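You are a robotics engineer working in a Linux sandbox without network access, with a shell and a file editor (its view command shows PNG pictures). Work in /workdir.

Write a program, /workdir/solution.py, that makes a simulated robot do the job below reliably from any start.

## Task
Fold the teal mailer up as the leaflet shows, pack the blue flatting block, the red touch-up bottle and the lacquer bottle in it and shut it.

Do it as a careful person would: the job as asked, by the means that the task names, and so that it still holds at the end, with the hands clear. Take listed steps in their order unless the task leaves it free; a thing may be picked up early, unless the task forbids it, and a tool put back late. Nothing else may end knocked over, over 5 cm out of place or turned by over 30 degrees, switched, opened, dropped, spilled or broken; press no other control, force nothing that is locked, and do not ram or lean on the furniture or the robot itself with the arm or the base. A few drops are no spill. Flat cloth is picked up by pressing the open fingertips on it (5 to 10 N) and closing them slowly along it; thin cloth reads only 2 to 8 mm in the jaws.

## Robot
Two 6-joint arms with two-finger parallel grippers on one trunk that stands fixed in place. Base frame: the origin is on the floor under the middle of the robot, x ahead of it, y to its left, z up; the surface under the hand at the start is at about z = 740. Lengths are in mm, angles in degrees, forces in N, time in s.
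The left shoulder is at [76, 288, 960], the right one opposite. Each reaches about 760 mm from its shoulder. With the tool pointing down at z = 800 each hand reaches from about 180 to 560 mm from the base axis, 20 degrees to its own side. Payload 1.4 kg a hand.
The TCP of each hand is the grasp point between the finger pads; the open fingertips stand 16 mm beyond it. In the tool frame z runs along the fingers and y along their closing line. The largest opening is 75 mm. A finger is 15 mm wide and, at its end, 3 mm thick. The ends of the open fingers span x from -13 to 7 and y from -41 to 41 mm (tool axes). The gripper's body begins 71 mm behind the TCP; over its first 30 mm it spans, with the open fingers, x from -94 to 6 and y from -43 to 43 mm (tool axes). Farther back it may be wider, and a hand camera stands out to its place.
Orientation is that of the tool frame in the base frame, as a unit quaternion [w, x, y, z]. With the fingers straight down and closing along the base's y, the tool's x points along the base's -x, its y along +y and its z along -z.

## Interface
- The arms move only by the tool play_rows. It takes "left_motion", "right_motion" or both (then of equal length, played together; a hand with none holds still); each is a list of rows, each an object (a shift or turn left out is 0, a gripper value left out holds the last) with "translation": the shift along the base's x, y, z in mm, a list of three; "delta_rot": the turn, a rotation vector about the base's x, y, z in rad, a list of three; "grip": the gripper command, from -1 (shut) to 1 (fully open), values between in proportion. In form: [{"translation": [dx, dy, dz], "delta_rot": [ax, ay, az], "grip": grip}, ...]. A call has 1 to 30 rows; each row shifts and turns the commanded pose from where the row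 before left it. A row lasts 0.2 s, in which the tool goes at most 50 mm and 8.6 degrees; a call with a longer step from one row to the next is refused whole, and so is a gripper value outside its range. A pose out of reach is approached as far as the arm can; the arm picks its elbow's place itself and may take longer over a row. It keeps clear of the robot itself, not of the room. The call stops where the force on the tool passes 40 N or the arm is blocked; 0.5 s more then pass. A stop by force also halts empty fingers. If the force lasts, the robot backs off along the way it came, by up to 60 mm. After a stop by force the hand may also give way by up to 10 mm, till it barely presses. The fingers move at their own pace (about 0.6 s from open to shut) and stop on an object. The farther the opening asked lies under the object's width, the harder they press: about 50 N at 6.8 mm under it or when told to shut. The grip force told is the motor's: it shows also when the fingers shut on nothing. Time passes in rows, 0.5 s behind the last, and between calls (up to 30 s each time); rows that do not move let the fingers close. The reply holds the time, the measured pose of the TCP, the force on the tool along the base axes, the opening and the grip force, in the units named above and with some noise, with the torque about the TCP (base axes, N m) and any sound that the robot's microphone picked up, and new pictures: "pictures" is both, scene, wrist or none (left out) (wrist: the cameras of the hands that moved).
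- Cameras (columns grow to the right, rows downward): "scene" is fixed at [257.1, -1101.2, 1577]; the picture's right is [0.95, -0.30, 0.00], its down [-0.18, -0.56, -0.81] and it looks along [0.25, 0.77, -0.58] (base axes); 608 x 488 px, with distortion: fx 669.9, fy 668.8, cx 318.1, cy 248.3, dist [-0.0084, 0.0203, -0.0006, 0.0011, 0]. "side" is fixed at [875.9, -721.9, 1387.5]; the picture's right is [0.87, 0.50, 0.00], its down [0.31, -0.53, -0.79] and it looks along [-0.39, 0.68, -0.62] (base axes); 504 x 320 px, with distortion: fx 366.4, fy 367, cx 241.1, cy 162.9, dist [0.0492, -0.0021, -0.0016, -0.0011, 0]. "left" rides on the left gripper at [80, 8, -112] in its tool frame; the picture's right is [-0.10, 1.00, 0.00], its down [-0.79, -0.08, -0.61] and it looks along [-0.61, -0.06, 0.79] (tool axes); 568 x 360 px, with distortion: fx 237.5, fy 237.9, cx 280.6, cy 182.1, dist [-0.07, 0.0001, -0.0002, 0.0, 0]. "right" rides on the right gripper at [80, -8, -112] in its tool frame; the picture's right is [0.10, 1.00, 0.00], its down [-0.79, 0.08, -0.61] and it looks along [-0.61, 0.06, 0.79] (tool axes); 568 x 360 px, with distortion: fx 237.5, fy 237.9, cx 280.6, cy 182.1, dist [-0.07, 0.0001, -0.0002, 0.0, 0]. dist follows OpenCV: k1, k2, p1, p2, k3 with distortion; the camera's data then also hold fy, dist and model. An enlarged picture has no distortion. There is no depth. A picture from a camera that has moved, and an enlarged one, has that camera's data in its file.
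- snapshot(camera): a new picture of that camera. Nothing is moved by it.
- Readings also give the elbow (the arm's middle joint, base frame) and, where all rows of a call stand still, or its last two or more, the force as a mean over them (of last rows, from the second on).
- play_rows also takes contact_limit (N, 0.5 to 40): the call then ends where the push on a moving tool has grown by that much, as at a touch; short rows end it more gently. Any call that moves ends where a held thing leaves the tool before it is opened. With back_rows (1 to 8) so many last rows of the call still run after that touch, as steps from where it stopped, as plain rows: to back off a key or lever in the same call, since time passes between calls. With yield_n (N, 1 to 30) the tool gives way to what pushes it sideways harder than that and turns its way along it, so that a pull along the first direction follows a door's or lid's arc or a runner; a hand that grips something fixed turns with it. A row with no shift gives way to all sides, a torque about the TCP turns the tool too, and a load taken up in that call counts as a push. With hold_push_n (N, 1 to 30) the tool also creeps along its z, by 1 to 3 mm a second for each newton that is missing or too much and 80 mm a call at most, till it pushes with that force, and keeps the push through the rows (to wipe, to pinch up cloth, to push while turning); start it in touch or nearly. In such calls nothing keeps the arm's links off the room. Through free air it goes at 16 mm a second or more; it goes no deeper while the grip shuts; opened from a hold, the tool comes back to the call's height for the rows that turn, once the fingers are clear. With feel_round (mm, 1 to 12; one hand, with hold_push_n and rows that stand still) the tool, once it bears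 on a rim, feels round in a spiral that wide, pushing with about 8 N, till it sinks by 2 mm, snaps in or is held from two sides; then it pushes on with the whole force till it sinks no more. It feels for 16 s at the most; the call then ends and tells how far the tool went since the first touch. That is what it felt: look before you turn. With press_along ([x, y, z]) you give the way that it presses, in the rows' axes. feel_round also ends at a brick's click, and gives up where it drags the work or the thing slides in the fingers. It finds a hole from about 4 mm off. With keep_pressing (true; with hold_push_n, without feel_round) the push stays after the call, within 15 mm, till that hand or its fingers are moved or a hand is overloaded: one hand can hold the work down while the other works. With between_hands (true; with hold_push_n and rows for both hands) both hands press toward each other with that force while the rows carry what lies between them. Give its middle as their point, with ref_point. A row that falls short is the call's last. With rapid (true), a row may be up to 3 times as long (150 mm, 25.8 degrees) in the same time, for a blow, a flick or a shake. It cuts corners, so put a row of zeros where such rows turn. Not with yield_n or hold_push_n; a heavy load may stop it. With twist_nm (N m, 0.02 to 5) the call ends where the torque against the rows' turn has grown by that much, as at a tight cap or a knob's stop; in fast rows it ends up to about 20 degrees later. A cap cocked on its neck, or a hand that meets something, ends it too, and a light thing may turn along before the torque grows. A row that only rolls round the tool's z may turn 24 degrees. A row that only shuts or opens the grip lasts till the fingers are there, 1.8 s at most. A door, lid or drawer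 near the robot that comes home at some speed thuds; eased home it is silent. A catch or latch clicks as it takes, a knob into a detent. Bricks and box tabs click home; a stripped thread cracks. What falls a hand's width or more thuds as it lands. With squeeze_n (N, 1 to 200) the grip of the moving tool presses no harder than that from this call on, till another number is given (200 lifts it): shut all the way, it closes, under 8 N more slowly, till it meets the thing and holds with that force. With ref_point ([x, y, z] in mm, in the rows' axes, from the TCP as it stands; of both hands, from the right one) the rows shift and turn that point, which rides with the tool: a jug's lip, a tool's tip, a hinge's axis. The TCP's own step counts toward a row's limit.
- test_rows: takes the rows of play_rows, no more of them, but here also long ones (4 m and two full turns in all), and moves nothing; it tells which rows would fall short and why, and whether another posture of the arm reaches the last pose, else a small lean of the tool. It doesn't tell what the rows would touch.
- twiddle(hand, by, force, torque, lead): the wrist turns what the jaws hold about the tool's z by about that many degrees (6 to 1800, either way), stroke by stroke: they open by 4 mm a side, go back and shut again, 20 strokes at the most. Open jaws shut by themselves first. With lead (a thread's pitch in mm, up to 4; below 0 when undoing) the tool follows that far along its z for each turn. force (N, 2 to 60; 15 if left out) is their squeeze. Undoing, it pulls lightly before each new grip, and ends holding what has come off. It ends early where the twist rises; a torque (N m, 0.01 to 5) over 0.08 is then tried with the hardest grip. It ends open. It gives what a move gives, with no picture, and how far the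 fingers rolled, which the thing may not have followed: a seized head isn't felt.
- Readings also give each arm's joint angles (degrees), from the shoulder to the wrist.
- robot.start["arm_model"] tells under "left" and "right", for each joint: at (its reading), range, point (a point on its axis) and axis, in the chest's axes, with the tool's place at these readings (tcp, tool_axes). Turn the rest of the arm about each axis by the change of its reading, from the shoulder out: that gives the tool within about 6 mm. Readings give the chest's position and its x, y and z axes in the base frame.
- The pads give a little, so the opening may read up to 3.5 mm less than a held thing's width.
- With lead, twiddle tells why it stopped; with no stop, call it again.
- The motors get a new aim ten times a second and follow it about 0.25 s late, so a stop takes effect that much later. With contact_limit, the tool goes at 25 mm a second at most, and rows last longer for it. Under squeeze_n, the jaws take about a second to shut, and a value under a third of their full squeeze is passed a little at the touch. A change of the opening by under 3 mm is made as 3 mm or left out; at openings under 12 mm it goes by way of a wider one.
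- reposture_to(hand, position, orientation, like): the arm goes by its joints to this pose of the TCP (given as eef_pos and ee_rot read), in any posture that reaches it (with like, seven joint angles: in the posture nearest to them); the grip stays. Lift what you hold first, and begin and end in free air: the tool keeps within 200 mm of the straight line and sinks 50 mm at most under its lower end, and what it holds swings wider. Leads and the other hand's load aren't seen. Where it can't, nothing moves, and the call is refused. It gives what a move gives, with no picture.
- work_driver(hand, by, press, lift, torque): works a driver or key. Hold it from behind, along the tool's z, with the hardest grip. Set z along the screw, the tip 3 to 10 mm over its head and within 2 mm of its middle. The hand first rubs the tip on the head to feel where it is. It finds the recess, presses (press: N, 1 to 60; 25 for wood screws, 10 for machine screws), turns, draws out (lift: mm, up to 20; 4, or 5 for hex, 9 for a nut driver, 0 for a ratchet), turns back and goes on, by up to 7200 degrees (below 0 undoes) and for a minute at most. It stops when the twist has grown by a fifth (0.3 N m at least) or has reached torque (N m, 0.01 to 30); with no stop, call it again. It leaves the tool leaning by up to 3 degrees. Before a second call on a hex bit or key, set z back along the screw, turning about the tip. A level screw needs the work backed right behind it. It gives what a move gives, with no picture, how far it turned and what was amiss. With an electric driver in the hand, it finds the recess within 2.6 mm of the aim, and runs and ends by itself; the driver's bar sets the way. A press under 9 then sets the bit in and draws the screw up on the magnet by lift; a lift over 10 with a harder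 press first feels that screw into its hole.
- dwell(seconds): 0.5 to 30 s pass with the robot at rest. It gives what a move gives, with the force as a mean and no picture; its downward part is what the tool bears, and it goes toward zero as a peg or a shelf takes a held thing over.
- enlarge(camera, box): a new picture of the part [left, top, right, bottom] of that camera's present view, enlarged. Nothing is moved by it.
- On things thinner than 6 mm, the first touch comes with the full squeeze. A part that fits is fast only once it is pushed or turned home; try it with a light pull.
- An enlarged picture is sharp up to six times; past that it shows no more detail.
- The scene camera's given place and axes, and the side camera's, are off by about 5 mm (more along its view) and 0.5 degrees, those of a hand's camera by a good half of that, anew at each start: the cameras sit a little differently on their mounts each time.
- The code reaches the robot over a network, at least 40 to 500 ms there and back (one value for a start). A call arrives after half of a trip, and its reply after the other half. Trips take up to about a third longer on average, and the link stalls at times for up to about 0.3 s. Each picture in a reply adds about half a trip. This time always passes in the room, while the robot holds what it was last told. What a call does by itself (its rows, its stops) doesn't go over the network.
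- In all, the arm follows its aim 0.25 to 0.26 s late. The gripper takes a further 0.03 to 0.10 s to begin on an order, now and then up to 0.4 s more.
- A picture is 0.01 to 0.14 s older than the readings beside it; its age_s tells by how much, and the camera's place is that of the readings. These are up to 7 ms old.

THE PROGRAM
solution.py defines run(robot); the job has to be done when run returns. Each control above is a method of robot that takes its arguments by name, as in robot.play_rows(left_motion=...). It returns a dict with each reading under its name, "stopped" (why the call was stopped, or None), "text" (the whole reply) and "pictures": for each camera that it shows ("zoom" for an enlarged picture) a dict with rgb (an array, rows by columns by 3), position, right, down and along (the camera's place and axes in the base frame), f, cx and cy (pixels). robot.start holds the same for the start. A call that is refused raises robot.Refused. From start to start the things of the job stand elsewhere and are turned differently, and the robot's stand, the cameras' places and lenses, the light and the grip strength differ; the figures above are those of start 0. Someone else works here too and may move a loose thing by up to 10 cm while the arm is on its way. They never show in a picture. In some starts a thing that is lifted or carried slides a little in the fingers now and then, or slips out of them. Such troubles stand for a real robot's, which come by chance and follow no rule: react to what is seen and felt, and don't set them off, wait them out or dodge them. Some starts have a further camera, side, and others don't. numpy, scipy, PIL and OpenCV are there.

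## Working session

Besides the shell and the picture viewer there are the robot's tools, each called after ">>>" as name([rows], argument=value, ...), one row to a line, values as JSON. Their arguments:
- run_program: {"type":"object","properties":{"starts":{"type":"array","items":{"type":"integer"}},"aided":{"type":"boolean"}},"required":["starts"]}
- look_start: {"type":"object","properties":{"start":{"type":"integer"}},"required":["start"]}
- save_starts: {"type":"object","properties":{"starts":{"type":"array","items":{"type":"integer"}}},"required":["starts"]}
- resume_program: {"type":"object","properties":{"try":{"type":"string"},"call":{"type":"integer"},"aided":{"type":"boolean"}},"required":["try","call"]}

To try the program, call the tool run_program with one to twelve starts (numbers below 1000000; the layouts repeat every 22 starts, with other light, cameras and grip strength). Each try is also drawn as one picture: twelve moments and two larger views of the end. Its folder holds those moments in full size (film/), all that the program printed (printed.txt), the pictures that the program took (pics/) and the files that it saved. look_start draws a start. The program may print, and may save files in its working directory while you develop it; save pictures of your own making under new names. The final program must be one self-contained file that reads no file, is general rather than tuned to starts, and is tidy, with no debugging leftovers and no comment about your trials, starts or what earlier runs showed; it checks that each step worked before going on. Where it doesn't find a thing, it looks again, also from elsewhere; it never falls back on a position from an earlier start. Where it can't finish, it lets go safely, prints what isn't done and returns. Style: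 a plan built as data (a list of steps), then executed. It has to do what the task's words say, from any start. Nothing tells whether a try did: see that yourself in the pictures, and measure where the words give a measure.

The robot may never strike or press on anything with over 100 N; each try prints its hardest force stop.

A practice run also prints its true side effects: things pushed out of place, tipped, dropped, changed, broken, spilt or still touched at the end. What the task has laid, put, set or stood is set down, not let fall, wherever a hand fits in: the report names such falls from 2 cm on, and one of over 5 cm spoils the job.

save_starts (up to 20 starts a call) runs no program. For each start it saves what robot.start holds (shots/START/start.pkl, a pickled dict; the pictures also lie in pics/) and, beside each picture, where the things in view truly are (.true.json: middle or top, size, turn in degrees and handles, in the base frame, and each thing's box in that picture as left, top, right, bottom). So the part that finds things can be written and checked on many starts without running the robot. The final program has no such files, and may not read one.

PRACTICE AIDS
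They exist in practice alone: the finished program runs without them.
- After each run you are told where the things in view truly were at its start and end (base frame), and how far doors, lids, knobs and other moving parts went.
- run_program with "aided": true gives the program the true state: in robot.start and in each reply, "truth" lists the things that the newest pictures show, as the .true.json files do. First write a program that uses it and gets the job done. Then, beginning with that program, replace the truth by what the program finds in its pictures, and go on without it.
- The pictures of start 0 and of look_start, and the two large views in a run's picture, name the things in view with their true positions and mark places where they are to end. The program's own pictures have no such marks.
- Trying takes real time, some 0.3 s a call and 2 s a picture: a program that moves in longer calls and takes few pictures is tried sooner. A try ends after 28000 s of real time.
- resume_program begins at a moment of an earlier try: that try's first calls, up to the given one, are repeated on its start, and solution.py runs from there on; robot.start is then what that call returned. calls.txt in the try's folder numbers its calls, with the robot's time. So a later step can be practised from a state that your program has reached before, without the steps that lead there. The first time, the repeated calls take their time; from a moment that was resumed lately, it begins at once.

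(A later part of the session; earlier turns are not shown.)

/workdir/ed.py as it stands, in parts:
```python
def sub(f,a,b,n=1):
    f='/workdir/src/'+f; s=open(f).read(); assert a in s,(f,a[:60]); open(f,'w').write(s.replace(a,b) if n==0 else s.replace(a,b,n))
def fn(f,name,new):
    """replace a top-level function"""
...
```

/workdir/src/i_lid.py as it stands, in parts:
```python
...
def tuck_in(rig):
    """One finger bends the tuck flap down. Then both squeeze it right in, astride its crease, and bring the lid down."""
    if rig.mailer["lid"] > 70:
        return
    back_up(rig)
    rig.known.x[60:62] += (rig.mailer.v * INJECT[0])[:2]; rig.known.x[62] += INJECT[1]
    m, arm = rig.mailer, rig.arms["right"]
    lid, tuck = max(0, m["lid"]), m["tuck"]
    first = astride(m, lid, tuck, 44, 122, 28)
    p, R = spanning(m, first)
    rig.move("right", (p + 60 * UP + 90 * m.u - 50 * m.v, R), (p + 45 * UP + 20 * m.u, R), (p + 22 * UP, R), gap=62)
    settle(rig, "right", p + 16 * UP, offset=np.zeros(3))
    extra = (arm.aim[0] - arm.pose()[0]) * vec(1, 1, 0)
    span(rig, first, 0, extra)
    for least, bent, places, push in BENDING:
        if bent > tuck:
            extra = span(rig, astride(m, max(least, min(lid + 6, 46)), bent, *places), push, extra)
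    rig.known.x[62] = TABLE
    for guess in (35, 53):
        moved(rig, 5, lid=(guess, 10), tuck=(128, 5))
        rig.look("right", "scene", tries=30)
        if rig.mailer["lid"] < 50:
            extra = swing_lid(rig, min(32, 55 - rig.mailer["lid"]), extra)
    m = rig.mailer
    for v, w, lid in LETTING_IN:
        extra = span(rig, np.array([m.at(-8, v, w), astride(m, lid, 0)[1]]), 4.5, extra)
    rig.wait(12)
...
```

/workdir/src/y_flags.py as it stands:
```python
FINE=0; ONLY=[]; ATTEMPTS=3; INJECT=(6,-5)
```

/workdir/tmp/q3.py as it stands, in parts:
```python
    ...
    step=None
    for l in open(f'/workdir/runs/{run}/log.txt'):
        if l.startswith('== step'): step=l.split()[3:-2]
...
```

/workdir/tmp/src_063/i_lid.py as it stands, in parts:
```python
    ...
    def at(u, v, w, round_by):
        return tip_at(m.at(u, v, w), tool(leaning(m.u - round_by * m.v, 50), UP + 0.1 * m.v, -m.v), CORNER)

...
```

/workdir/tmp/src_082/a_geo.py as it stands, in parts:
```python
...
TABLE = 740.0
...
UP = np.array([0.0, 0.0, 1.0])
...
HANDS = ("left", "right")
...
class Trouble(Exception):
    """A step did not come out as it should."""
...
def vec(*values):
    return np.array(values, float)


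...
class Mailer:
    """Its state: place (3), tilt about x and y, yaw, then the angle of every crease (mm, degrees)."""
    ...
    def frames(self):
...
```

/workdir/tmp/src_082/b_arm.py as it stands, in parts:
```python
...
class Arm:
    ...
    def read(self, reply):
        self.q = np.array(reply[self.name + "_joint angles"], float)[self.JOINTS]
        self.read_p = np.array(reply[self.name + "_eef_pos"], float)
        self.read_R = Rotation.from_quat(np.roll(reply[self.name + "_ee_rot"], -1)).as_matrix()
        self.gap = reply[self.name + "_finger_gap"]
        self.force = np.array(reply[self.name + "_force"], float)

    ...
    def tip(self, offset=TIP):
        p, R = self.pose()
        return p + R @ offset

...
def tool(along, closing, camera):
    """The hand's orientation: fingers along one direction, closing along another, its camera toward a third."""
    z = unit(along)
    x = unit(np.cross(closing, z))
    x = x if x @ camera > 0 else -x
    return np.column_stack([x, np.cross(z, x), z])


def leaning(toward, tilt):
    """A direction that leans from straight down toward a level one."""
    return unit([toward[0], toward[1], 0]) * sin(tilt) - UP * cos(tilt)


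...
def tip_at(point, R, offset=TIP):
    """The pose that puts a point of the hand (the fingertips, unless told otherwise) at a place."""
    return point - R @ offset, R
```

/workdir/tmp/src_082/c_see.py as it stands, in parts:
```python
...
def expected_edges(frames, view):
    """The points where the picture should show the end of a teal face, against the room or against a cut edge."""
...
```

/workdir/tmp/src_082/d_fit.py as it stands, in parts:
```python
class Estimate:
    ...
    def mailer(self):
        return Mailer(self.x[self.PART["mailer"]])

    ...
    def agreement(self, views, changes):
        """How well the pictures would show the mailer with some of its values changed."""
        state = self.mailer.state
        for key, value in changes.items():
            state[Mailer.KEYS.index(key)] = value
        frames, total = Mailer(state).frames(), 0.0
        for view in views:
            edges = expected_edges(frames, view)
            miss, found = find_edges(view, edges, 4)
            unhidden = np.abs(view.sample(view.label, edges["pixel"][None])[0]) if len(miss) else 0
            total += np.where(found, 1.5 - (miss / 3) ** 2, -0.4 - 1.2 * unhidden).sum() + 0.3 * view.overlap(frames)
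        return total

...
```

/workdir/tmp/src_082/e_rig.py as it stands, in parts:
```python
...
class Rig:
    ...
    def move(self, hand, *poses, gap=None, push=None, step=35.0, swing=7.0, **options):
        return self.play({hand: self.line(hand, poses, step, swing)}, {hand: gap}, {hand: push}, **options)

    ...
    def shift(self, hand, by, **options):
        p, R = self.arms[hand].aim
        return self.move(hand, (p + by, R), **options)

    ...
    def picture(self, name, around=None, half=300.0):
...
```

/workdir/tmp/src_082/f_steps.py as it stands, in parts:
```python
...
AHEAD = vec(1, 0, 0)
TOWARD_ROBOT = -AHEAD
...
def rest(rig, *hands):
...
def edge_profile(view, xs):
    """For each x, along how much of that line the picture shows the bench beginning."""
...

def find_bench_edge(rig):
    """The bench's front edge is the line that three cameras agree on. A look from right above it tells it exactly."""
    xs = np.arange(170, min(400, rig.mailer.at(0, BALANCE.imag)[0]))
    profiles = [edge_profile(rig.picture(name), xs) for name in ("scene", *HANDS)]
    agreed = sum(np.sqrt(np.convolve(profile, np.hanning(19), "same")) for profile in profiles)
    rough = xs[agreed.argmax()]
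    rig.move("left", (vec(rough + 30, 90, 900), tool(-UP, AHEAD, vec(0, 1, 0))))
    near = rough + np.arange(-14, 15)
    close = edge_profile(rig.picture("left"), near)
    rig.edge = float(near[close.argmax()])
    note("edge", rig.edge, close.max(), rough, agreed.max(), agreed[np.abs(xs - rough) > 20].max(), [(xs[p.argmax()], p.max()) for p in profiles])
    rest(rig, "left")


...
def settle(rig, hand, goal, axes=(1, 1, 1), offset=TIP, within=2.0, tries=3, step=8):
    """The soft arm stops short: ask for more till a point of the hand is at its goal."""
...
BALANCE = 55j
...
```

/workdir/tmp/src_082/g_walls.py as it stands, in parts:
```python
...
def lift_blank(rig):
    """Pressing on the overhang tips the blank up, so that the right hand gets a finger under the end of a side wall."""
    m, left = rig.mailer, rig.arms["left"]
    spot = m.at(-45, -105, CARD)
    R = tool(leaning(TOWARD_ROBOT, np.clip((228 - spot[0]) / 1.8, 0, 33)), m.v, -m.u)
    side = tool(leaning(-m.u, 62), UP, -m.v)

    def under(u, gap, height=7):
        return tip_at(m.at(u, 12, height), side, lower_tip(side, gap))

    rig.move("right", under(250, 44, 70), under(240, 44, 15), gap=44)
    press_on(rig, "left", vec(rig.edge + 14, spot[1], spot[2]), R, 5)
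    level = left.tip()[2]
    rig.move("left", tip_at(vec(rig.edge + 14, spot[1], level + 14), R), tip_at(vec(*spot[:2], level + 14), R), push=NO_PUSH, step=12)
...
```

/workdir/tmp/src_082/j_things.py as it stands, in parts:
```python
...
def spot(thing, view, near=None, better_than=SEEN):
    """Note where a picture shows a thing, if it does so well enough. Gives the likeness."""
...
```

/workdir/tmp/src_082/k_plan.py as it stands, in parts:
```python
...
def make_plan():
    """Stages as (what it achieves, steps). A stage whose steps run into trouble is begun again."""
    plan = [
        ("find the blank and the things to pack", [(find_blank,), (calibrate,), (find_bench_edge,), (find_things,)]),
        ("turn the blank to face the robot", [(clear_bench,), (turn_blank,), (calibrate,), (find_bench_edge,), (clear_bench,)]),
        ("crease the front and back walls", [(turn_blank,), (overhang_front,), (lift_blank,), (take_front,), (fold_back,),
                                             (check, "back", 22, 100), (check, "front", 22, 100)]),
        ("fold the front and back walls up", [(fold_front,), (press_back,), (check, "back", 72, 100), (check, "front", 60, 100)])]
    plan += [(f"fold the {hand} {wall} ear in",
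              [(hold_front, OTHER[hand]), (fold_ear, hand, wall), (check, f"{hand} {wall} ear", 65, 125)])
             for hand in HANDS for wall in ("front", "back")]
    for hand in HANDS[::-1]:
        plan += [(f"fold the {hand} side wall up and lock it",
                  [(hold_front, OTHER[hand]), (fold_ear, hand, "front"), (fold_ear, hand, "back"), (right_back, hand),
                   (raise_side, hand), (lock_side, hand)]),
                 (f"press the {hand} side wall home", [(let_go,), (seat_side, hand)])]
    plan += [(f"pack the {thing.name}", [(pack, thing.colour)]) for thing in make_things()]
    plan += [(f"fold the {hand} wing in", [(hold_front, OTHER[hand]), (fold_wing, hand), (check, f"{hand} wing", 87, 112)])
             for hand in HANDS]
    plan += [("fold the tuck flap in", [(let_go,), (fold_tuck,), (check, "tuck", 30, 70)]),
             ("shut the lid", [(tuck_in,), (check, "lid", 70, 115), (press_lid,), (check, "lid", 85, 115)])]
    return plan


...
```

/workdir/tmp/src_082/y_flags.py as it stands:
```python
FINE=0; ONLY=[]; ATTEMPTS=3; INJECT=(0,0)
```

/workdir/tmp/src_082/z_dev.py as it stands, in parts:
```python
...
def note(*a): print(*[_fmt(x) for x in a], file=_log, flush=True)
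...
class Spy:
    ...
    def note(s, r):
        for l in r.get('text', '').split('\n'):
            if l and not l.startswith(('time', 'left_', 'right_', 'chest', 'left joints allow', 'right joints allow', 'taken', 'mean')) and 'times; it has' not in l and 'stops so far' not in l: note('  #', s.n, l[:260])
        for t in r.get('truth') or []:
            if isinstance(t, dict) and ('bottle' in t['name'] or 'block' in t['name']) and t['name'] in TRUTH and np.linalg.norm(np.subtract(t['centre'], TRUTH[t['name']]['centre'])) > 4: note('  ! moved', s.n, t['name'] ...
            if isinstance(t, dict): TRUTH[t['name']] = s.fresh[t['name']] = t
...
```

>>> resume_program(try="071_start14", call=616, aided=true)

```text
start 14: the program ran to its end; ended at 1212 s after 60 calls; force stops 0; side effects: none; picture: runs/085_start14/film.png
truly, at the start (base frame, mm): teal mailer middle [458.0, 70.0, 741.0], turned -79.0 degrees; blue flatting block middle [618.0, -130.0, 750.0], turned 114.0 degrees; teal mailer inside top [462.0, 71.0, 743.0], turned -79.0 degrees; red touch-up bottle middle [536.0, 385.0, 760.0], turned 116.0 degrees; lacquer bottle middle [636.0, 336.0, 760.0], turned 73.0 degrees; teal mailer right front ear middle [399.0, -47.0, 741.0], turned to -0.0 degrees (shut 90.0, open 0.0); teal mailer left front ear middle [360.0, 158.0, 741.0], turned to -0.0 degrees (shut 90.0, open 0.0); teal mailer left inner wall middle [422.0, 256.0, 741.0], turned to -0.0 degrees (shut 90.0, open 0.0); teal mailer front wall middle [378.0, 55.0, 741.0], turned to 0.0 degrees (shut 90.0, open 0.0); teal mailer left wall top middle [429.0, 222.0, 741.0], turned to -0.0 degrees (shut 90.0, open 0.0); teal mailer right outer wall middle [480.0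, -46.0, 741.0], turned to -0.0 degrees (shut 90.0, open 0.0); teal mailer right wall top middle [487.0, -81.0, 741.0], turned to -0.0 degrees (shut 90.0, open 0.0); teal mailer right inner wall middle [493.0, -115.0, 741.0], turned to -0.0 degrees (shut 90.0, open 0.0); teal mailer left outer wall middle [435.0, 187.0, 741.0], turned to -0.0 degrees (shut 90.0, open 0.0); teal mailer right back ear middle [556.0, -17.0, 741.0], turned to 0.0 degrees (shut 90.0, open 0.0); teal mailer left back ear middle [517.0, 187.0, 741.0], turned to 0.0 degrees (shut 90.0, open 0.0)
truly, at the end (base frame, mm): teal mailer middle [424.0, -19.0, 741.0], turned -88.0 degrees; blue flatting block middle [424.0, -49.0, 753.0], turned 3.0 degrees; red touch-up bottle middle [443.0, 18.0, 763.0], turned 88.0 degrees; lacquer bottle middle [410.0, 8.0, 763.0], turned 68.0 degrees; teal mailer right wall top middle [427.0, -102.0, 806.0], turned to 93.5 degrees (shut 90.0, open 0.0); teal mailer right outer wall middle [427.0, -105.0, 774.0], turned to 89.6 degrees (shut 90.0, open 0.0); teal mailer right inner wall middle [427.0, -98.0, 774.0], turned to 85.9 degrees (shut 90.0, open 0.0); teal mailer right lid wing middle [428.0, -91.0, 781.0], turned to 95.1 degrees (shut 90.0, open 0.0); teal mailer left wall top middle [421.0, 64.0, 806.0], turned to 90.4 degrees (shut 90.0, open 0.0); teal mailer left outer wall middle [421.0, 67.0, 774.0], turned to 89.6 degrees (shut 90.0, open 0.0); teal mailer left inner wall middle [421.0, 60.0, 775.0], turned to 88.9 degrees (shut 90.0, open 0.0); teal mailer left lid wing middle [423.0, 56.0, 781.0], turned to 89.1 degrees (shut 90.0, open 0.0); teal mailer front wall middle [374.0, -21.0, 774.0], turned to 89.2 degrees (shut 90.0, open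 0.0); teal mailer lid middle [424.0, -19.0, 805.0], turned to 91.2 degrees (shut 90.0, open 0.0); teal mailer tuck flap middle [377.0, -21.0, 774.0], turned to 88.4 degrees (shut 90.0, open 0.0); teal mailer back wall middle [472.0, -17.0, 774.0], turned to 91.2 degrees (shut 90.0, open 0.0)
truly, parts that move: teal mailer right front ear turns from 90 (shut) to 0 (open) degrees: -0 at the start, -0 to -0 on the way, -0 at the end; teal mailer left front ear turns from 90 (shut) to 0 (open) degrees: -0 at the start, -0 to -0 on the way, -0 at the end; teal mailer left inner wall turns from 90 (shut) to 0 (open) degrees: -0 at the start, -0 to 88.9 on the way, 88.9 at the end; teal mailer front wall turns from 90 (shut) to 0 (open) degrees: 0 at the start, 0 to 90 on the way, 89.2 at the end; teal mailer left wall top turns from 90 (shut) to 0 (open) degrees: -0 at the start, -0 to 90.6 on the way, 90.4 at the end; teal mailer right outer wall turns from 90 (shut) to 0 (open) degrees: -0 at the start, -0 to 89.6 on the way, 89.6 at the end; teal mailer right wall top turns from 90 (shut) to 0 (open) degrees: -0 at the start, -0 to 93.7 on the way, 93.5 at the end; teal mailer right inner wall turns from 90 (shut) to 0 (open) degrees: -0 at the start, -0 to 85.9 on the way, 85.9 at the end
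```

```bash
cd /workdir; ./lid 085 60 | cut -c1-150 | grep -v "^--\|^==" | tail -17; cat > tmp/e1.py <<'E'
exec(open('/workdir/ed.py').read())
sub('src/d_fit.py','''        frames, total = Mailer(state).frames(), 0.0
        for view in views:
            edges = expected_edges(frames, view)
            miss, found''','''        frames, total = Mailer(state).frames(), 0.0
        if Mailer(state)["lid"] > 97:
            return -np.inf
        for view in views:
            edges = expected_edges(frames, view)
            miss, found''')
E
python tmp/e1.py; echo "FINE=0; ONLY=[]; ATTEMPTS=3; INJECT=(-6,5)" > src/y_flags.py; ./mk.sh None 071 18 >/dev/null
```

```text
lag [ 1.1 2.4 -3.9] [-1.1 -4.4 0.8] 64.9 65.5peek 630 [427, -16] y-88 lid=13 tuck=74
lag [ 1.2 5.7 -1.7] [-0.5 -2.9 -1.6] 65.1 63.8peek 632 [427, -16] y-88 lid=14 tuck=94
lag [ 0.9 1.8 -0.9] [ 0.2 0.5 -2.6] 53.2 53.1peek 634 [427, -16] y-88 lid=15 tuck=106
lag [-0.8 -1.8 5.9] [ 0.8 1.6 -3.1] 50 49.4peek 636 [423, -17] y-88 lid=12 tuck=128
lag [-0.5 0.3 1.2] [0.3 0.5 0.4] 45.4 45.3peek 638 [421, -17] y-89 lid=21 tuck=133
lag [ 1.4 -0.1 -2.9] [-0. 0.7 1.1] 40 41.0peek 640 [424, -16] y-89 lid=30 tuck=137
look 642 [0.27 0.54] [418.5 -21.8 -89.7] lid=31 tuck=128 | true [424, -16] y-89 lid=30 tuck=137
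lag [ 0.4 -0.3 -1. ] [ 1. 0.5 -1.2] [ 29.3 20.6 137. -34.6 50.9 -61.3]peek 644 [425, -16] y-89 lid=42 tuck=137
lag [ 1.2 -0. -0.8] [ 1.7 0.5 -1.7] [ 31.9 26.1 145.3 -56.5 55.8 -65.7]peek 646 [427, -15] y-88 lid=55 tuck=136
look 648 [0.36 0.55] [420.6 -21.5 -88.2] lid=55 tuck=128 | true [427, -15] y-88 lid=55 tuck=136
lag [ 0.4 -5.5 1.7] [ 1.8 0.5 -1.7] 44.9 45.7peek 650 [425, -17] y-88 lid=67 tuck=119
lag [-4.8 -1.5 5.9] [ 2. -2.8 -0.6] 62.6 61.7peek 652 [424, -19] y-88 lid=82 tuck=97
lag [-0.9 -0.5 0.9] [-0.9 -3.8 2.9] 62.6 61.1peek 654 [424, -19] y-88 lid=86 tuck=94
look 661 [0.65 0.61 0.89] [418.3 -25. -88.4] lid=82 tuck=95 | true [424, -19] y-88 lid=80 tuck=98
[ -0.2 -28.1 65.2] [0.1 0.6 9.4]
peek 668 [424, -19] y-88 lid=92 tuck=88
look 675 [0.74 0.72 0.86] [418.6 -25.3 -88.3] lid=92 tuck=90 | true [424, -19] y-88 lid=91 tuck=88Traceback (most recent call last):
  File "/workdir/tmp/e1.py", line 2, in <module>
    sub('src/d_fit.py','''        frames, total = Mailer(state).frames(), 0.0
    ~~~^^^^^^^^^^^^^^^^^^^^^^^^^^^^^^^^^^^^^^^^^^^^^^^^^^^^^^^^^^^^^^^^^^^^^^
            for view in views:
            ^^^^^^^^^^^^^^^^^^
    ...<5 lines>...
                edges = expected_edges(frames, view)
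                ^^^^^^^^^^^^^^^^^^^^^^^^^^^^^^^^^^^^
                miss, found''')
                ^^^^^^^^^^^^^^^
  File "<string>", line 2, in sub
FileNotFoundError: [Errno 2] No such file or directory: '/workdir/src/src/d_fit.py'
```

>>> resume_program(try="071_start14", call=616, aided=true)

```text
start 14: the program ran to its end; ended at 1212 s after 61 calls; force stops 0; side effects: none; picture: runs/086_start14/film.png
truly, at the start (base frame, mm): teal mailer middle [458.0, 70.0, 741.0], turned -79.0 degrees; blue flatting block middle [618.0, -130.0, 750.0], turned 114.0 degrees; teal mailer inside top [462.0, 71.0, 743.0], turned -79.0 degrees; red touch-up bottle middle [536.0, 385.0, 760.0], turned 116.0 degrees; lacquer bottle middle [636.0, 336.0, 760.0], turned 73.0 degrees; teal mailer right front ear middle [399.0, -47.0, 741.0], turned to -0.0 degrees (shut 90.0, open 0.0); teal mailer left front ear middle [360.0, 158.0, 741.0], turned to -0.0 degrees (shut 90.0, open 0.0); teal mailer left inner wall middle [422.0, 256.0, 741.0], turned to -0.0 degrees (shut 90.0, open 0.0); teal mailer front wall middle [378.0, 55.0, 741.0], turned to 0.0 degrees (shut 90.0, open 0.0); teal mailer left wall top middle [429.0, 222.0, 741.0], turned to -0.0 degrees (shut 90.0, open 0.0); teal mailer right outer wall middle [480.0, -46.0, 741.0], turned to -0.0 degrees (shut 90.0, open 0.0); teal mailer right wall top middle [487.0, -81.0, 741.0], turned to -0.0 degrees (shut 90.0, open 0.0); teal mailer right inner wall middle [493.0, -115.0, 741.0], turned to -0.0 degrees (shut 90.0, open 0.0); teal mailer left outer wall middle [435.0, 187.0, 741.0], turned to -0.0 degrees (shut 90.0, open 0.0); teal mailer right back ear middle [556.0, -17.0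, 741.0], turned to 0.0 degrees (shut 90.0, open 0.0); teal mailer left back ear middle [517.0, 187.0, 741.0], turned to 0.0 degrees (shut 90.0, open 0.0)
truly, at the end (base frame, mm): teal mailer middle [427.0, -18.0, 741.0], turned -87.0 degrees; blue flatting block middle [427.0, -47.0, 753.0], turned 4.0 degrees; red touch-up bottle middle [445.0, 19.0, 763.0], turned 88.0 degrees; lacquer bottle middle [412.0, 9.0, 763.0], turned 68.0 degrees; teal mailer right wall top middle [431.0, -100.0, 806.0], turned to 93.5 degrees (shut 90.0, open 0.0); teal mailer right outer wall middle [431.0, -104.0, 774.0], turned to 89.6 degrees (shut 90.0, open 0.0); teal mailer right inner wall middle [431.0, -97.0, 774.0], turned to 85.9 degrees (shut 90.0, open 0.0); teal mailer right lid wing middle [432.0, -90.0, 781.0], turned to 95.1 degrees (shut 90.0, open 0.0); teal mailer left wall top middle [424.0, 65.0, 806.0], turned to 90.4 degrees (shut 90.0, open 0.0); teal mailer left outer wall middle [423.0, 68.0, 774.0], turned to 89.6 degrees (shut 90.0, open 0.0); teal mailer left inner wall middle [424.0, 61.0, 775.0], turned to 88.9 degrees (shut 90.0, open 0.0); teal mailer left lid wing middle [426.0, 57.0, 781.0], turned to 89.1 degrees (shut 90.0, open 0.0); teal mailer front wall middle [378.0, -20.0, 774.0], turned to 89.2 degrees (shut 90.0, open 0.0); teal mailer lid middle [428.0, -18.0, 804.0], turned to 91.5 degrees (shut 90.0, open 0.0); teal mailer tuck flap middle [381.0, -20.0, 773.0], turned to 88.1 degrees (shut 90.0, open 0.0); teal mailer back wall middle [476.0, -16.0, 774.0], turned to 91.2 degrees (shut 90.0, open 0.0)
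truly, parts that move: teal mailer right front ear turns from 90 (shut) to 0 (open) degrees: -0 at the start, -0 to -0 on the way, -0 at the end; teal mailer left front ear turns from 90 (shut) to 0 (open) degrees: -0 at the start, -0 to -0 on the way, -0 at the end; teal mailer left inner wall turns from 90 (shut) to 0 (open) degrees: -0 at the start, -0 to 88.9 on the way, 88.9 at the end; teal mailer front wall turns from 90 (shut) to 0 (open) degrees: 0 at the start, 0 to 90 on the way, 89.2 at the end; teal mailer left wall top turns from 90 (shut) to 0 (open) degrees: -0 at the start, -0 to 90.6 on the way, 90.4 at the end; teal mailer right outer wall turns from 90 (shut) to 0 (open) degrees: -0 at the start, -0 to 89.6 on the way, 89.6 at the end; teal mailer right wall top turns from 90 (shut) to 0 (open) degrees: -0 at the start, -0 to 93.7 on the way, 93.5 at the end; teal mailer right inner wall turns from 90 (shut) to 0 (open) degrees: -0 at the start, -0 to 85.9 on the way, 85.9 at the end
```

```bash
cd /workdir; sed -i "s#sub('src/d_fit.py'#sub('d_fit.py'#" tmp/e1.py; python tmp/e1.py; cat ed.py; ./lid 086 60 | cut -c1-150 | grep -v "^--\|^==" | tail -14; grep -H "^edge" runs/07[01]*/log.txt runs/06[5-9]*/log.txt | sed 's#runs/##; s#/log.txt##' | cut -c1-120
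```

```text
def sub(f,a,b,n=1):
    f='/workdir/src/'+f; s=open(f).read(); assert a in s,(f,a[:60]); open(f,'w').write(s.replace(a,b) if n==0 else s.replace(a,b,n))
def fn(f,name,new):
    """replace a top-level function"""
    import re
    f='/workdir/src/'+f; s=open(f).read()
    m=re.search(r'^def %s\(.*?(?=^\S|\Z)'%name,s,re.S|re.M) if 0 else None
    L=s.split('\n'); i=next(k for k,l in enumerate(L) if l.startswith('def %s('%name))
    j=next((k for k in range(i+1,len(L)) if L[k] and not L[k][0].isspace()),len(L))
    open(f,'w').write('\n'.join(L[:i]+(new.strip('\n').split('\n')+['',''] if new.strip() else [])+L[j:]))
lag [1.7 2.9 2.6] [-1.3 -1.5 -1.1] 50.3 49.4peek 637 [427, -16] y-88 lid=26 tuck=97
lag [0.9 4.6 3.3] [-0.3 0.2 0.5] 44.9 45.3peek 639 [426, -16] y-88 lid=37 tuck=105
lag [-0.6 3.5 5.8] [0.3 2.9 2.5] 41.1 41.0peek 641 [427, -17] y-88 lid=44 tuck=117
look 643 [0.00 0.57] [421.8 -23.3 -87.8] lid=46 tuck=128 | true [427, -17] y-88 lid=44 tuck=117
lag [ 0.5 -1. -1.2] [0.3 4.5 5.2] [ 28.1 18.1 131.1 -18.3 47. -58.6]peek 645 [427, -17] y-88 lid=47 tuck=118
lag [-0. -1. -1.1] [0.3 3.8 4.5] [ 29. 18.2 135.5 -26.1 48.9 -60. ]peek 647 [427, -17] y-88 lid=52 tuck=118
look 649 [0.39 0.53] [421.4 -23.6 -87.7] lid=52 tuck=128 | true [427, -17] y-88 lid=52 tuck=118
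lag [ 0.9 -0. -0.5] [0.3 3.8 4.5] 44.4 45.7peek 651 [427, -17] y-88 lid=68 tuck=105
lag [ -5. -12.1 1.9] [0.8 3.8 4.2] 61.5 61.7peek 653 [427, -18] y-87 lid=75 tuck=102
lag [-2. -4.1 -0.2] [-2.2 -3.4 5.4] 61.5 61.1peek 655 [427, -18] y-87 lid=84 tuck=95
look 662 [0.68 0.63 0.87] [421.8 -23.9 -87.9] lid=85 tuck=95 | true [427, -18] y-87 lid=84 tuck=95
[ 0.9 -27. 65.2] [-0.7 -0.2 11.4]
peek 669 [427, -18] y-87 lid=92 tuck=88
look 676 [0.72 0.71 0.87] [422.2 -24. -87.7] lid=92 tuck=90 | true [427, -18] y-87 lid=92 tuck=88
070_start0:edge 283.0 0.35 283 4.1 1.61 [[291 0.69] [276 0.47] [280 0.34]]
070_start0:edge 285.0 0.39 285 4.5 1.32 [[292 0.73] [278 0.49] [281 0.39]]
070_start14:edge 336.0 0.14 341 3.6 2.5 [[343 0.50] [338 0.23] [326 0.32]]
070_start14:edge 340.0 0.18 340 4.4 1.99 [[344 0.56] [337 0.34] [329 0.42]]
070_start17:edge 207.0 0.26 205 3.9 1.54 [[203 0.35] [209 0.28] [203 0.23]]
070_start17:edge 209.0 0.32 205 3.9 1.01 [[203 0.34] [209 0.27] [204 0.25]]
070_start3:edge 252.0 0.39 250 5.1 1.32 [[255 0.42] [250 0.51] [249 0.43]]
070_start3:edge 252.0 0.37 251 5.1 1.33 [[255 0.43] [250 0.52] [249 0.43]]
070_start6:edge 244.0 0.28 242 4.2 1.25 [[247 0.30] [240 0.40] [240 0.32]]
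070_start6:edge 245.0 0.38 243 4.6 1.28 [[247 0.34] [241 0.49] [241 0.41]]
070_start9:edge 247.0 0.30 246 4.5 1.29 [[248 0.51] [238 0.35] [247 0.27]]
070_start9:edge 248.0 0.31 247 4.6 1.03 [[249 0.51] [240 0.32] [248 0.30]]
071_start0:edge 283.0 0.33 284 3.9 1.62 [[291 0.68] [275 0.47] [281 0.33]]
071_start0:edge 285.0 0.36 285 4.4 1.20 [[291 0.67] [277 0.46] [281 0.39]]
071_start12:edge 254.0 0.20 250 3.9 1.53 [[250 0.56] [239 0.32] [256 0.25]]
071_start12:edge 254.0 0.32 250 4.9 1.27 [[251 0.63] [242 0.32] [252 0.32]]
071_start14:edge 335.0 0.15 342 3.6 2.7 [[343 0.50] [338 0.22] [325 0.33]]
071_start14:edge 340.0 0.20 339 4.5 1.77 [[344 0.56] [338 0.35] [330 0.43]]
071_start17:edge 206.0 0.26 204 3.6 1.52 [[203 0.35] [210 0.30] [201 0.24]]
071_start17:edge 207.0 0.31 205 3.8 0.99 [[203 0.35] [209 0.28] [203 0.24]]
071_start18:edge 227.0 0.11 225.0 3.5 1.92 [[201.0 0.14] [226.0 0.19] [224.0 0.51]]
071_start18:edge 226.0 0.20 228 4.1 3.6 [[201 0.48] [228 0.25] [228 0.25]]
071_start5:edge 352.0 0.15 344 4.5 1.97 [[349 0.45] [323 0.22] [344 0.27]]
071_start5:edge 347.0 0.19 341 4.8 2.2 [[349 0.52] [327 0.35] [342 0.31]]
071_start7:edge 246.0 0.31 245 3.9 1.02 [[247 0.34] [236 0.41] [247 0.40]]
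071_start7:edge 247.0 0.30 245 4.2 1.17 [[248 0.36] [238 0.34] [246 0.35]]
071_start9:edge 247.0 0.29 246 4.5 1.28 [[248 0.51] [238 0.34] [246 0.29]]
071_start9:edge 249.0 0.28 247 4.6 1.02 [[249 0.51] [239 0.31] [248 0.28]]
065_start0:edge 282.0 0.41 0.09
065_start0:edge 282.0 0.41 0.08
065_start0:edge 284.0 0.59 0.09
065_start0:edge 284.0 0.58 0.07
065_start14:edge 269.0 0.18 0.09
065_start14:edge 342.0 0.23 0.06
065_start17:edge 209.0 0.26 0.04
065_start17:edge 209.0 0.32 0.05
065_start17:edge 208.0 0.26 0.01
065_start17:edge 208.0 0.33 0.04
065_start3:edge 254.0 0.41 0.04
065_start3:edge 253.0 0.52 0.04
066_start0:edge 281.0 0.41 0.09
066_start0:edge 282.0 0.41 0.08
066_start0:edge 283.0 0.58 0.09
066_start0:edge 284.0 0.57 0.07
066_start14:edge 271.0 0.18 0.09
066_start14:edge 343.0 0.21 0.06
066_start17:edge 208.0 0.26 0.04
066_start17:edge 209.0 0.33 0.06
066_start17:edge 209.0 0.26 0.01
066_start17:edge 209.0 0.33 0.04
066_start3:edge 253.0 0.42 0.04
066_start3:edge 253.0 0.52 0.04
066_start3:edge 253.0 0.42 0.04
066_start3:edge 253.0 0.52 0.04
068_start0:edge 282.0 0.40 0.09
068_start0:edge 282.0 0.40 0.08
068_start0:edge 284.0 0.54 0.09
068_start0:edge 284.0 0.52 0.07
068_start14:edge 271.0 0.19 0.09
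068_start14:edge 197.0 0.17 0.07
068_start14:edge 265.0 0.17 0.06
068_start14:edge 183.0 0.17 0.03
068_start3:edge 253.0 0.41 0.04
068_start3:edge 253.0 0.53 0.04
068_start3:edge 253.0 0.42 0.04
068_start3:edge 252.0 0.52 0.04
068_start9:edge 244.0 0.36 0.04
068_start9:edge 248.0 0.48 0.07
068_start9:edge 246.0 0.37 0.05
068_start9:edge 248.0 0.47 0.06
```

```bash
cd /workdir; cat > tmp/e1.py <<'E'
exec(open('/workdir/ed.py').read())
fn('f_steps.py','find_bench_edge','''
def at_the_edge(x):
    """The left hand's orientation for pressing down near the bench's edge: it leans away from the robot's stand."""
    return tool(leaning(TOWARD_ROBOT, np.clip((228 - x) / 1.8, 0, 33)), AHEAD, vec(0, 1, 0))


def feel_bench(rig, x):
    """Whether the left fingertips meet the bench so far out."""
    point = max((vec(x, y, TABLE) for y in (90, 20, 160)),
                key=lambda point: min(150, *(np.linalg.norm(thing.p - point) for thing in rig.things)))
    R = at_the_edge(x)
    rig.move("left", tip_at(point + 90 * UP, R), tip_at(point + 12 * UP, R), gap=0, step=25)
    settle(rig, "left", point, (1, 1, 0))
    rig.shift("left", -36 * UP, step=4)
    depth = TABLE - rig.arms["left"].tip()[2]
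    note("feel", x, depth, rig.arms["left"].tip(), rig.arms["left"].force)
    rig.move("left", tip_at(point + 90 * UP, R), step=15)
    return depth < 11


def guess_bench_edge(rig):
    """The bench's front edge is a line that three cameras agree on, with bench to be felt beyond it and none before it."""
    xs = np.arange(170, min(400, rig.mailer.at(0, BALANCE.imag)[0]))
    profiles = [edge_profile(rig.picture(name), xs) for name in ("scene", *HANDS)]
    agreed = sum(np.sqrt(np.convolve(profile, np.hanning(19), "same")) for profile in profiles)
    for _ in range(5):
        x = xs[agreed.argmax()]
        note("guess", x, agreed.max())
        if x > 218 and feel_bench(rig, x - 16):
            agreed *= xs < x - 12
        elif not feel_bench(rig, x + 16):
            agreed *= xs > x + 12
        else:
            return x
    raise Trouble("the edge of the bench is nowhere to be found")


def find_bench_edge(rig):
    """A look from right above the edge tells it exactly."""
    rough = rig.edge or guess_bench_edge(rig)
    rig.move("left", (vec(rough + 30, 90, 900), tool(-UP, AHEAD, vec(0, 1, 0))), gap=75)
    near = rough + np.arange(-14, 15)
    close = edge_profile(rig.picture("left"), near)
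    rig.edge = float(near[close.argmax()])
    note("edge", rig.edge, close.max(), rough)
    rest(rig, "left")
''')
sub('g_walls.py','''    R = tool(leaning(TOWARD_ROBOT, np.clip((228 - spot[0]) / 1.8, 0, 33)), m.v, -m.u)
''','''    R = at_the_edge(spot[0])
''')
sub('k_plan.py','(find_bench_edge,), (find_things,)])','(find_things,), (find_bench_edge,)])')
sub('k_plan.py','f"{hand} wing", 87, 112','f"{hand} wing", 86, 112')
sub('i_lid.py','''    rig.known.x[60:62] += (rig.mailer.v * INJECT[0])[:2]; rig.known.x[62] += INJECT[1]
''','')
sub('i_lid.py','''    rig.known.x[62] = TABLE
''','')
E
python tmp/e1.py; echo "FINE=0; ONLY=[]; ATTEMPTS=3" > src/y_flags.py; ./mk.sh; cat st
```

```text
#!/bin/bash
# st n: one line per run
date +%T; for d in $(ls -d /workdir/runs/*|tail -${1:-4}); do echo "$(basename $d): $(grep '== \(step\|end\)' $d/log.txt | tail -1) | $(grep FAILED $d/log.txt | cut -c1-400)"; done
```

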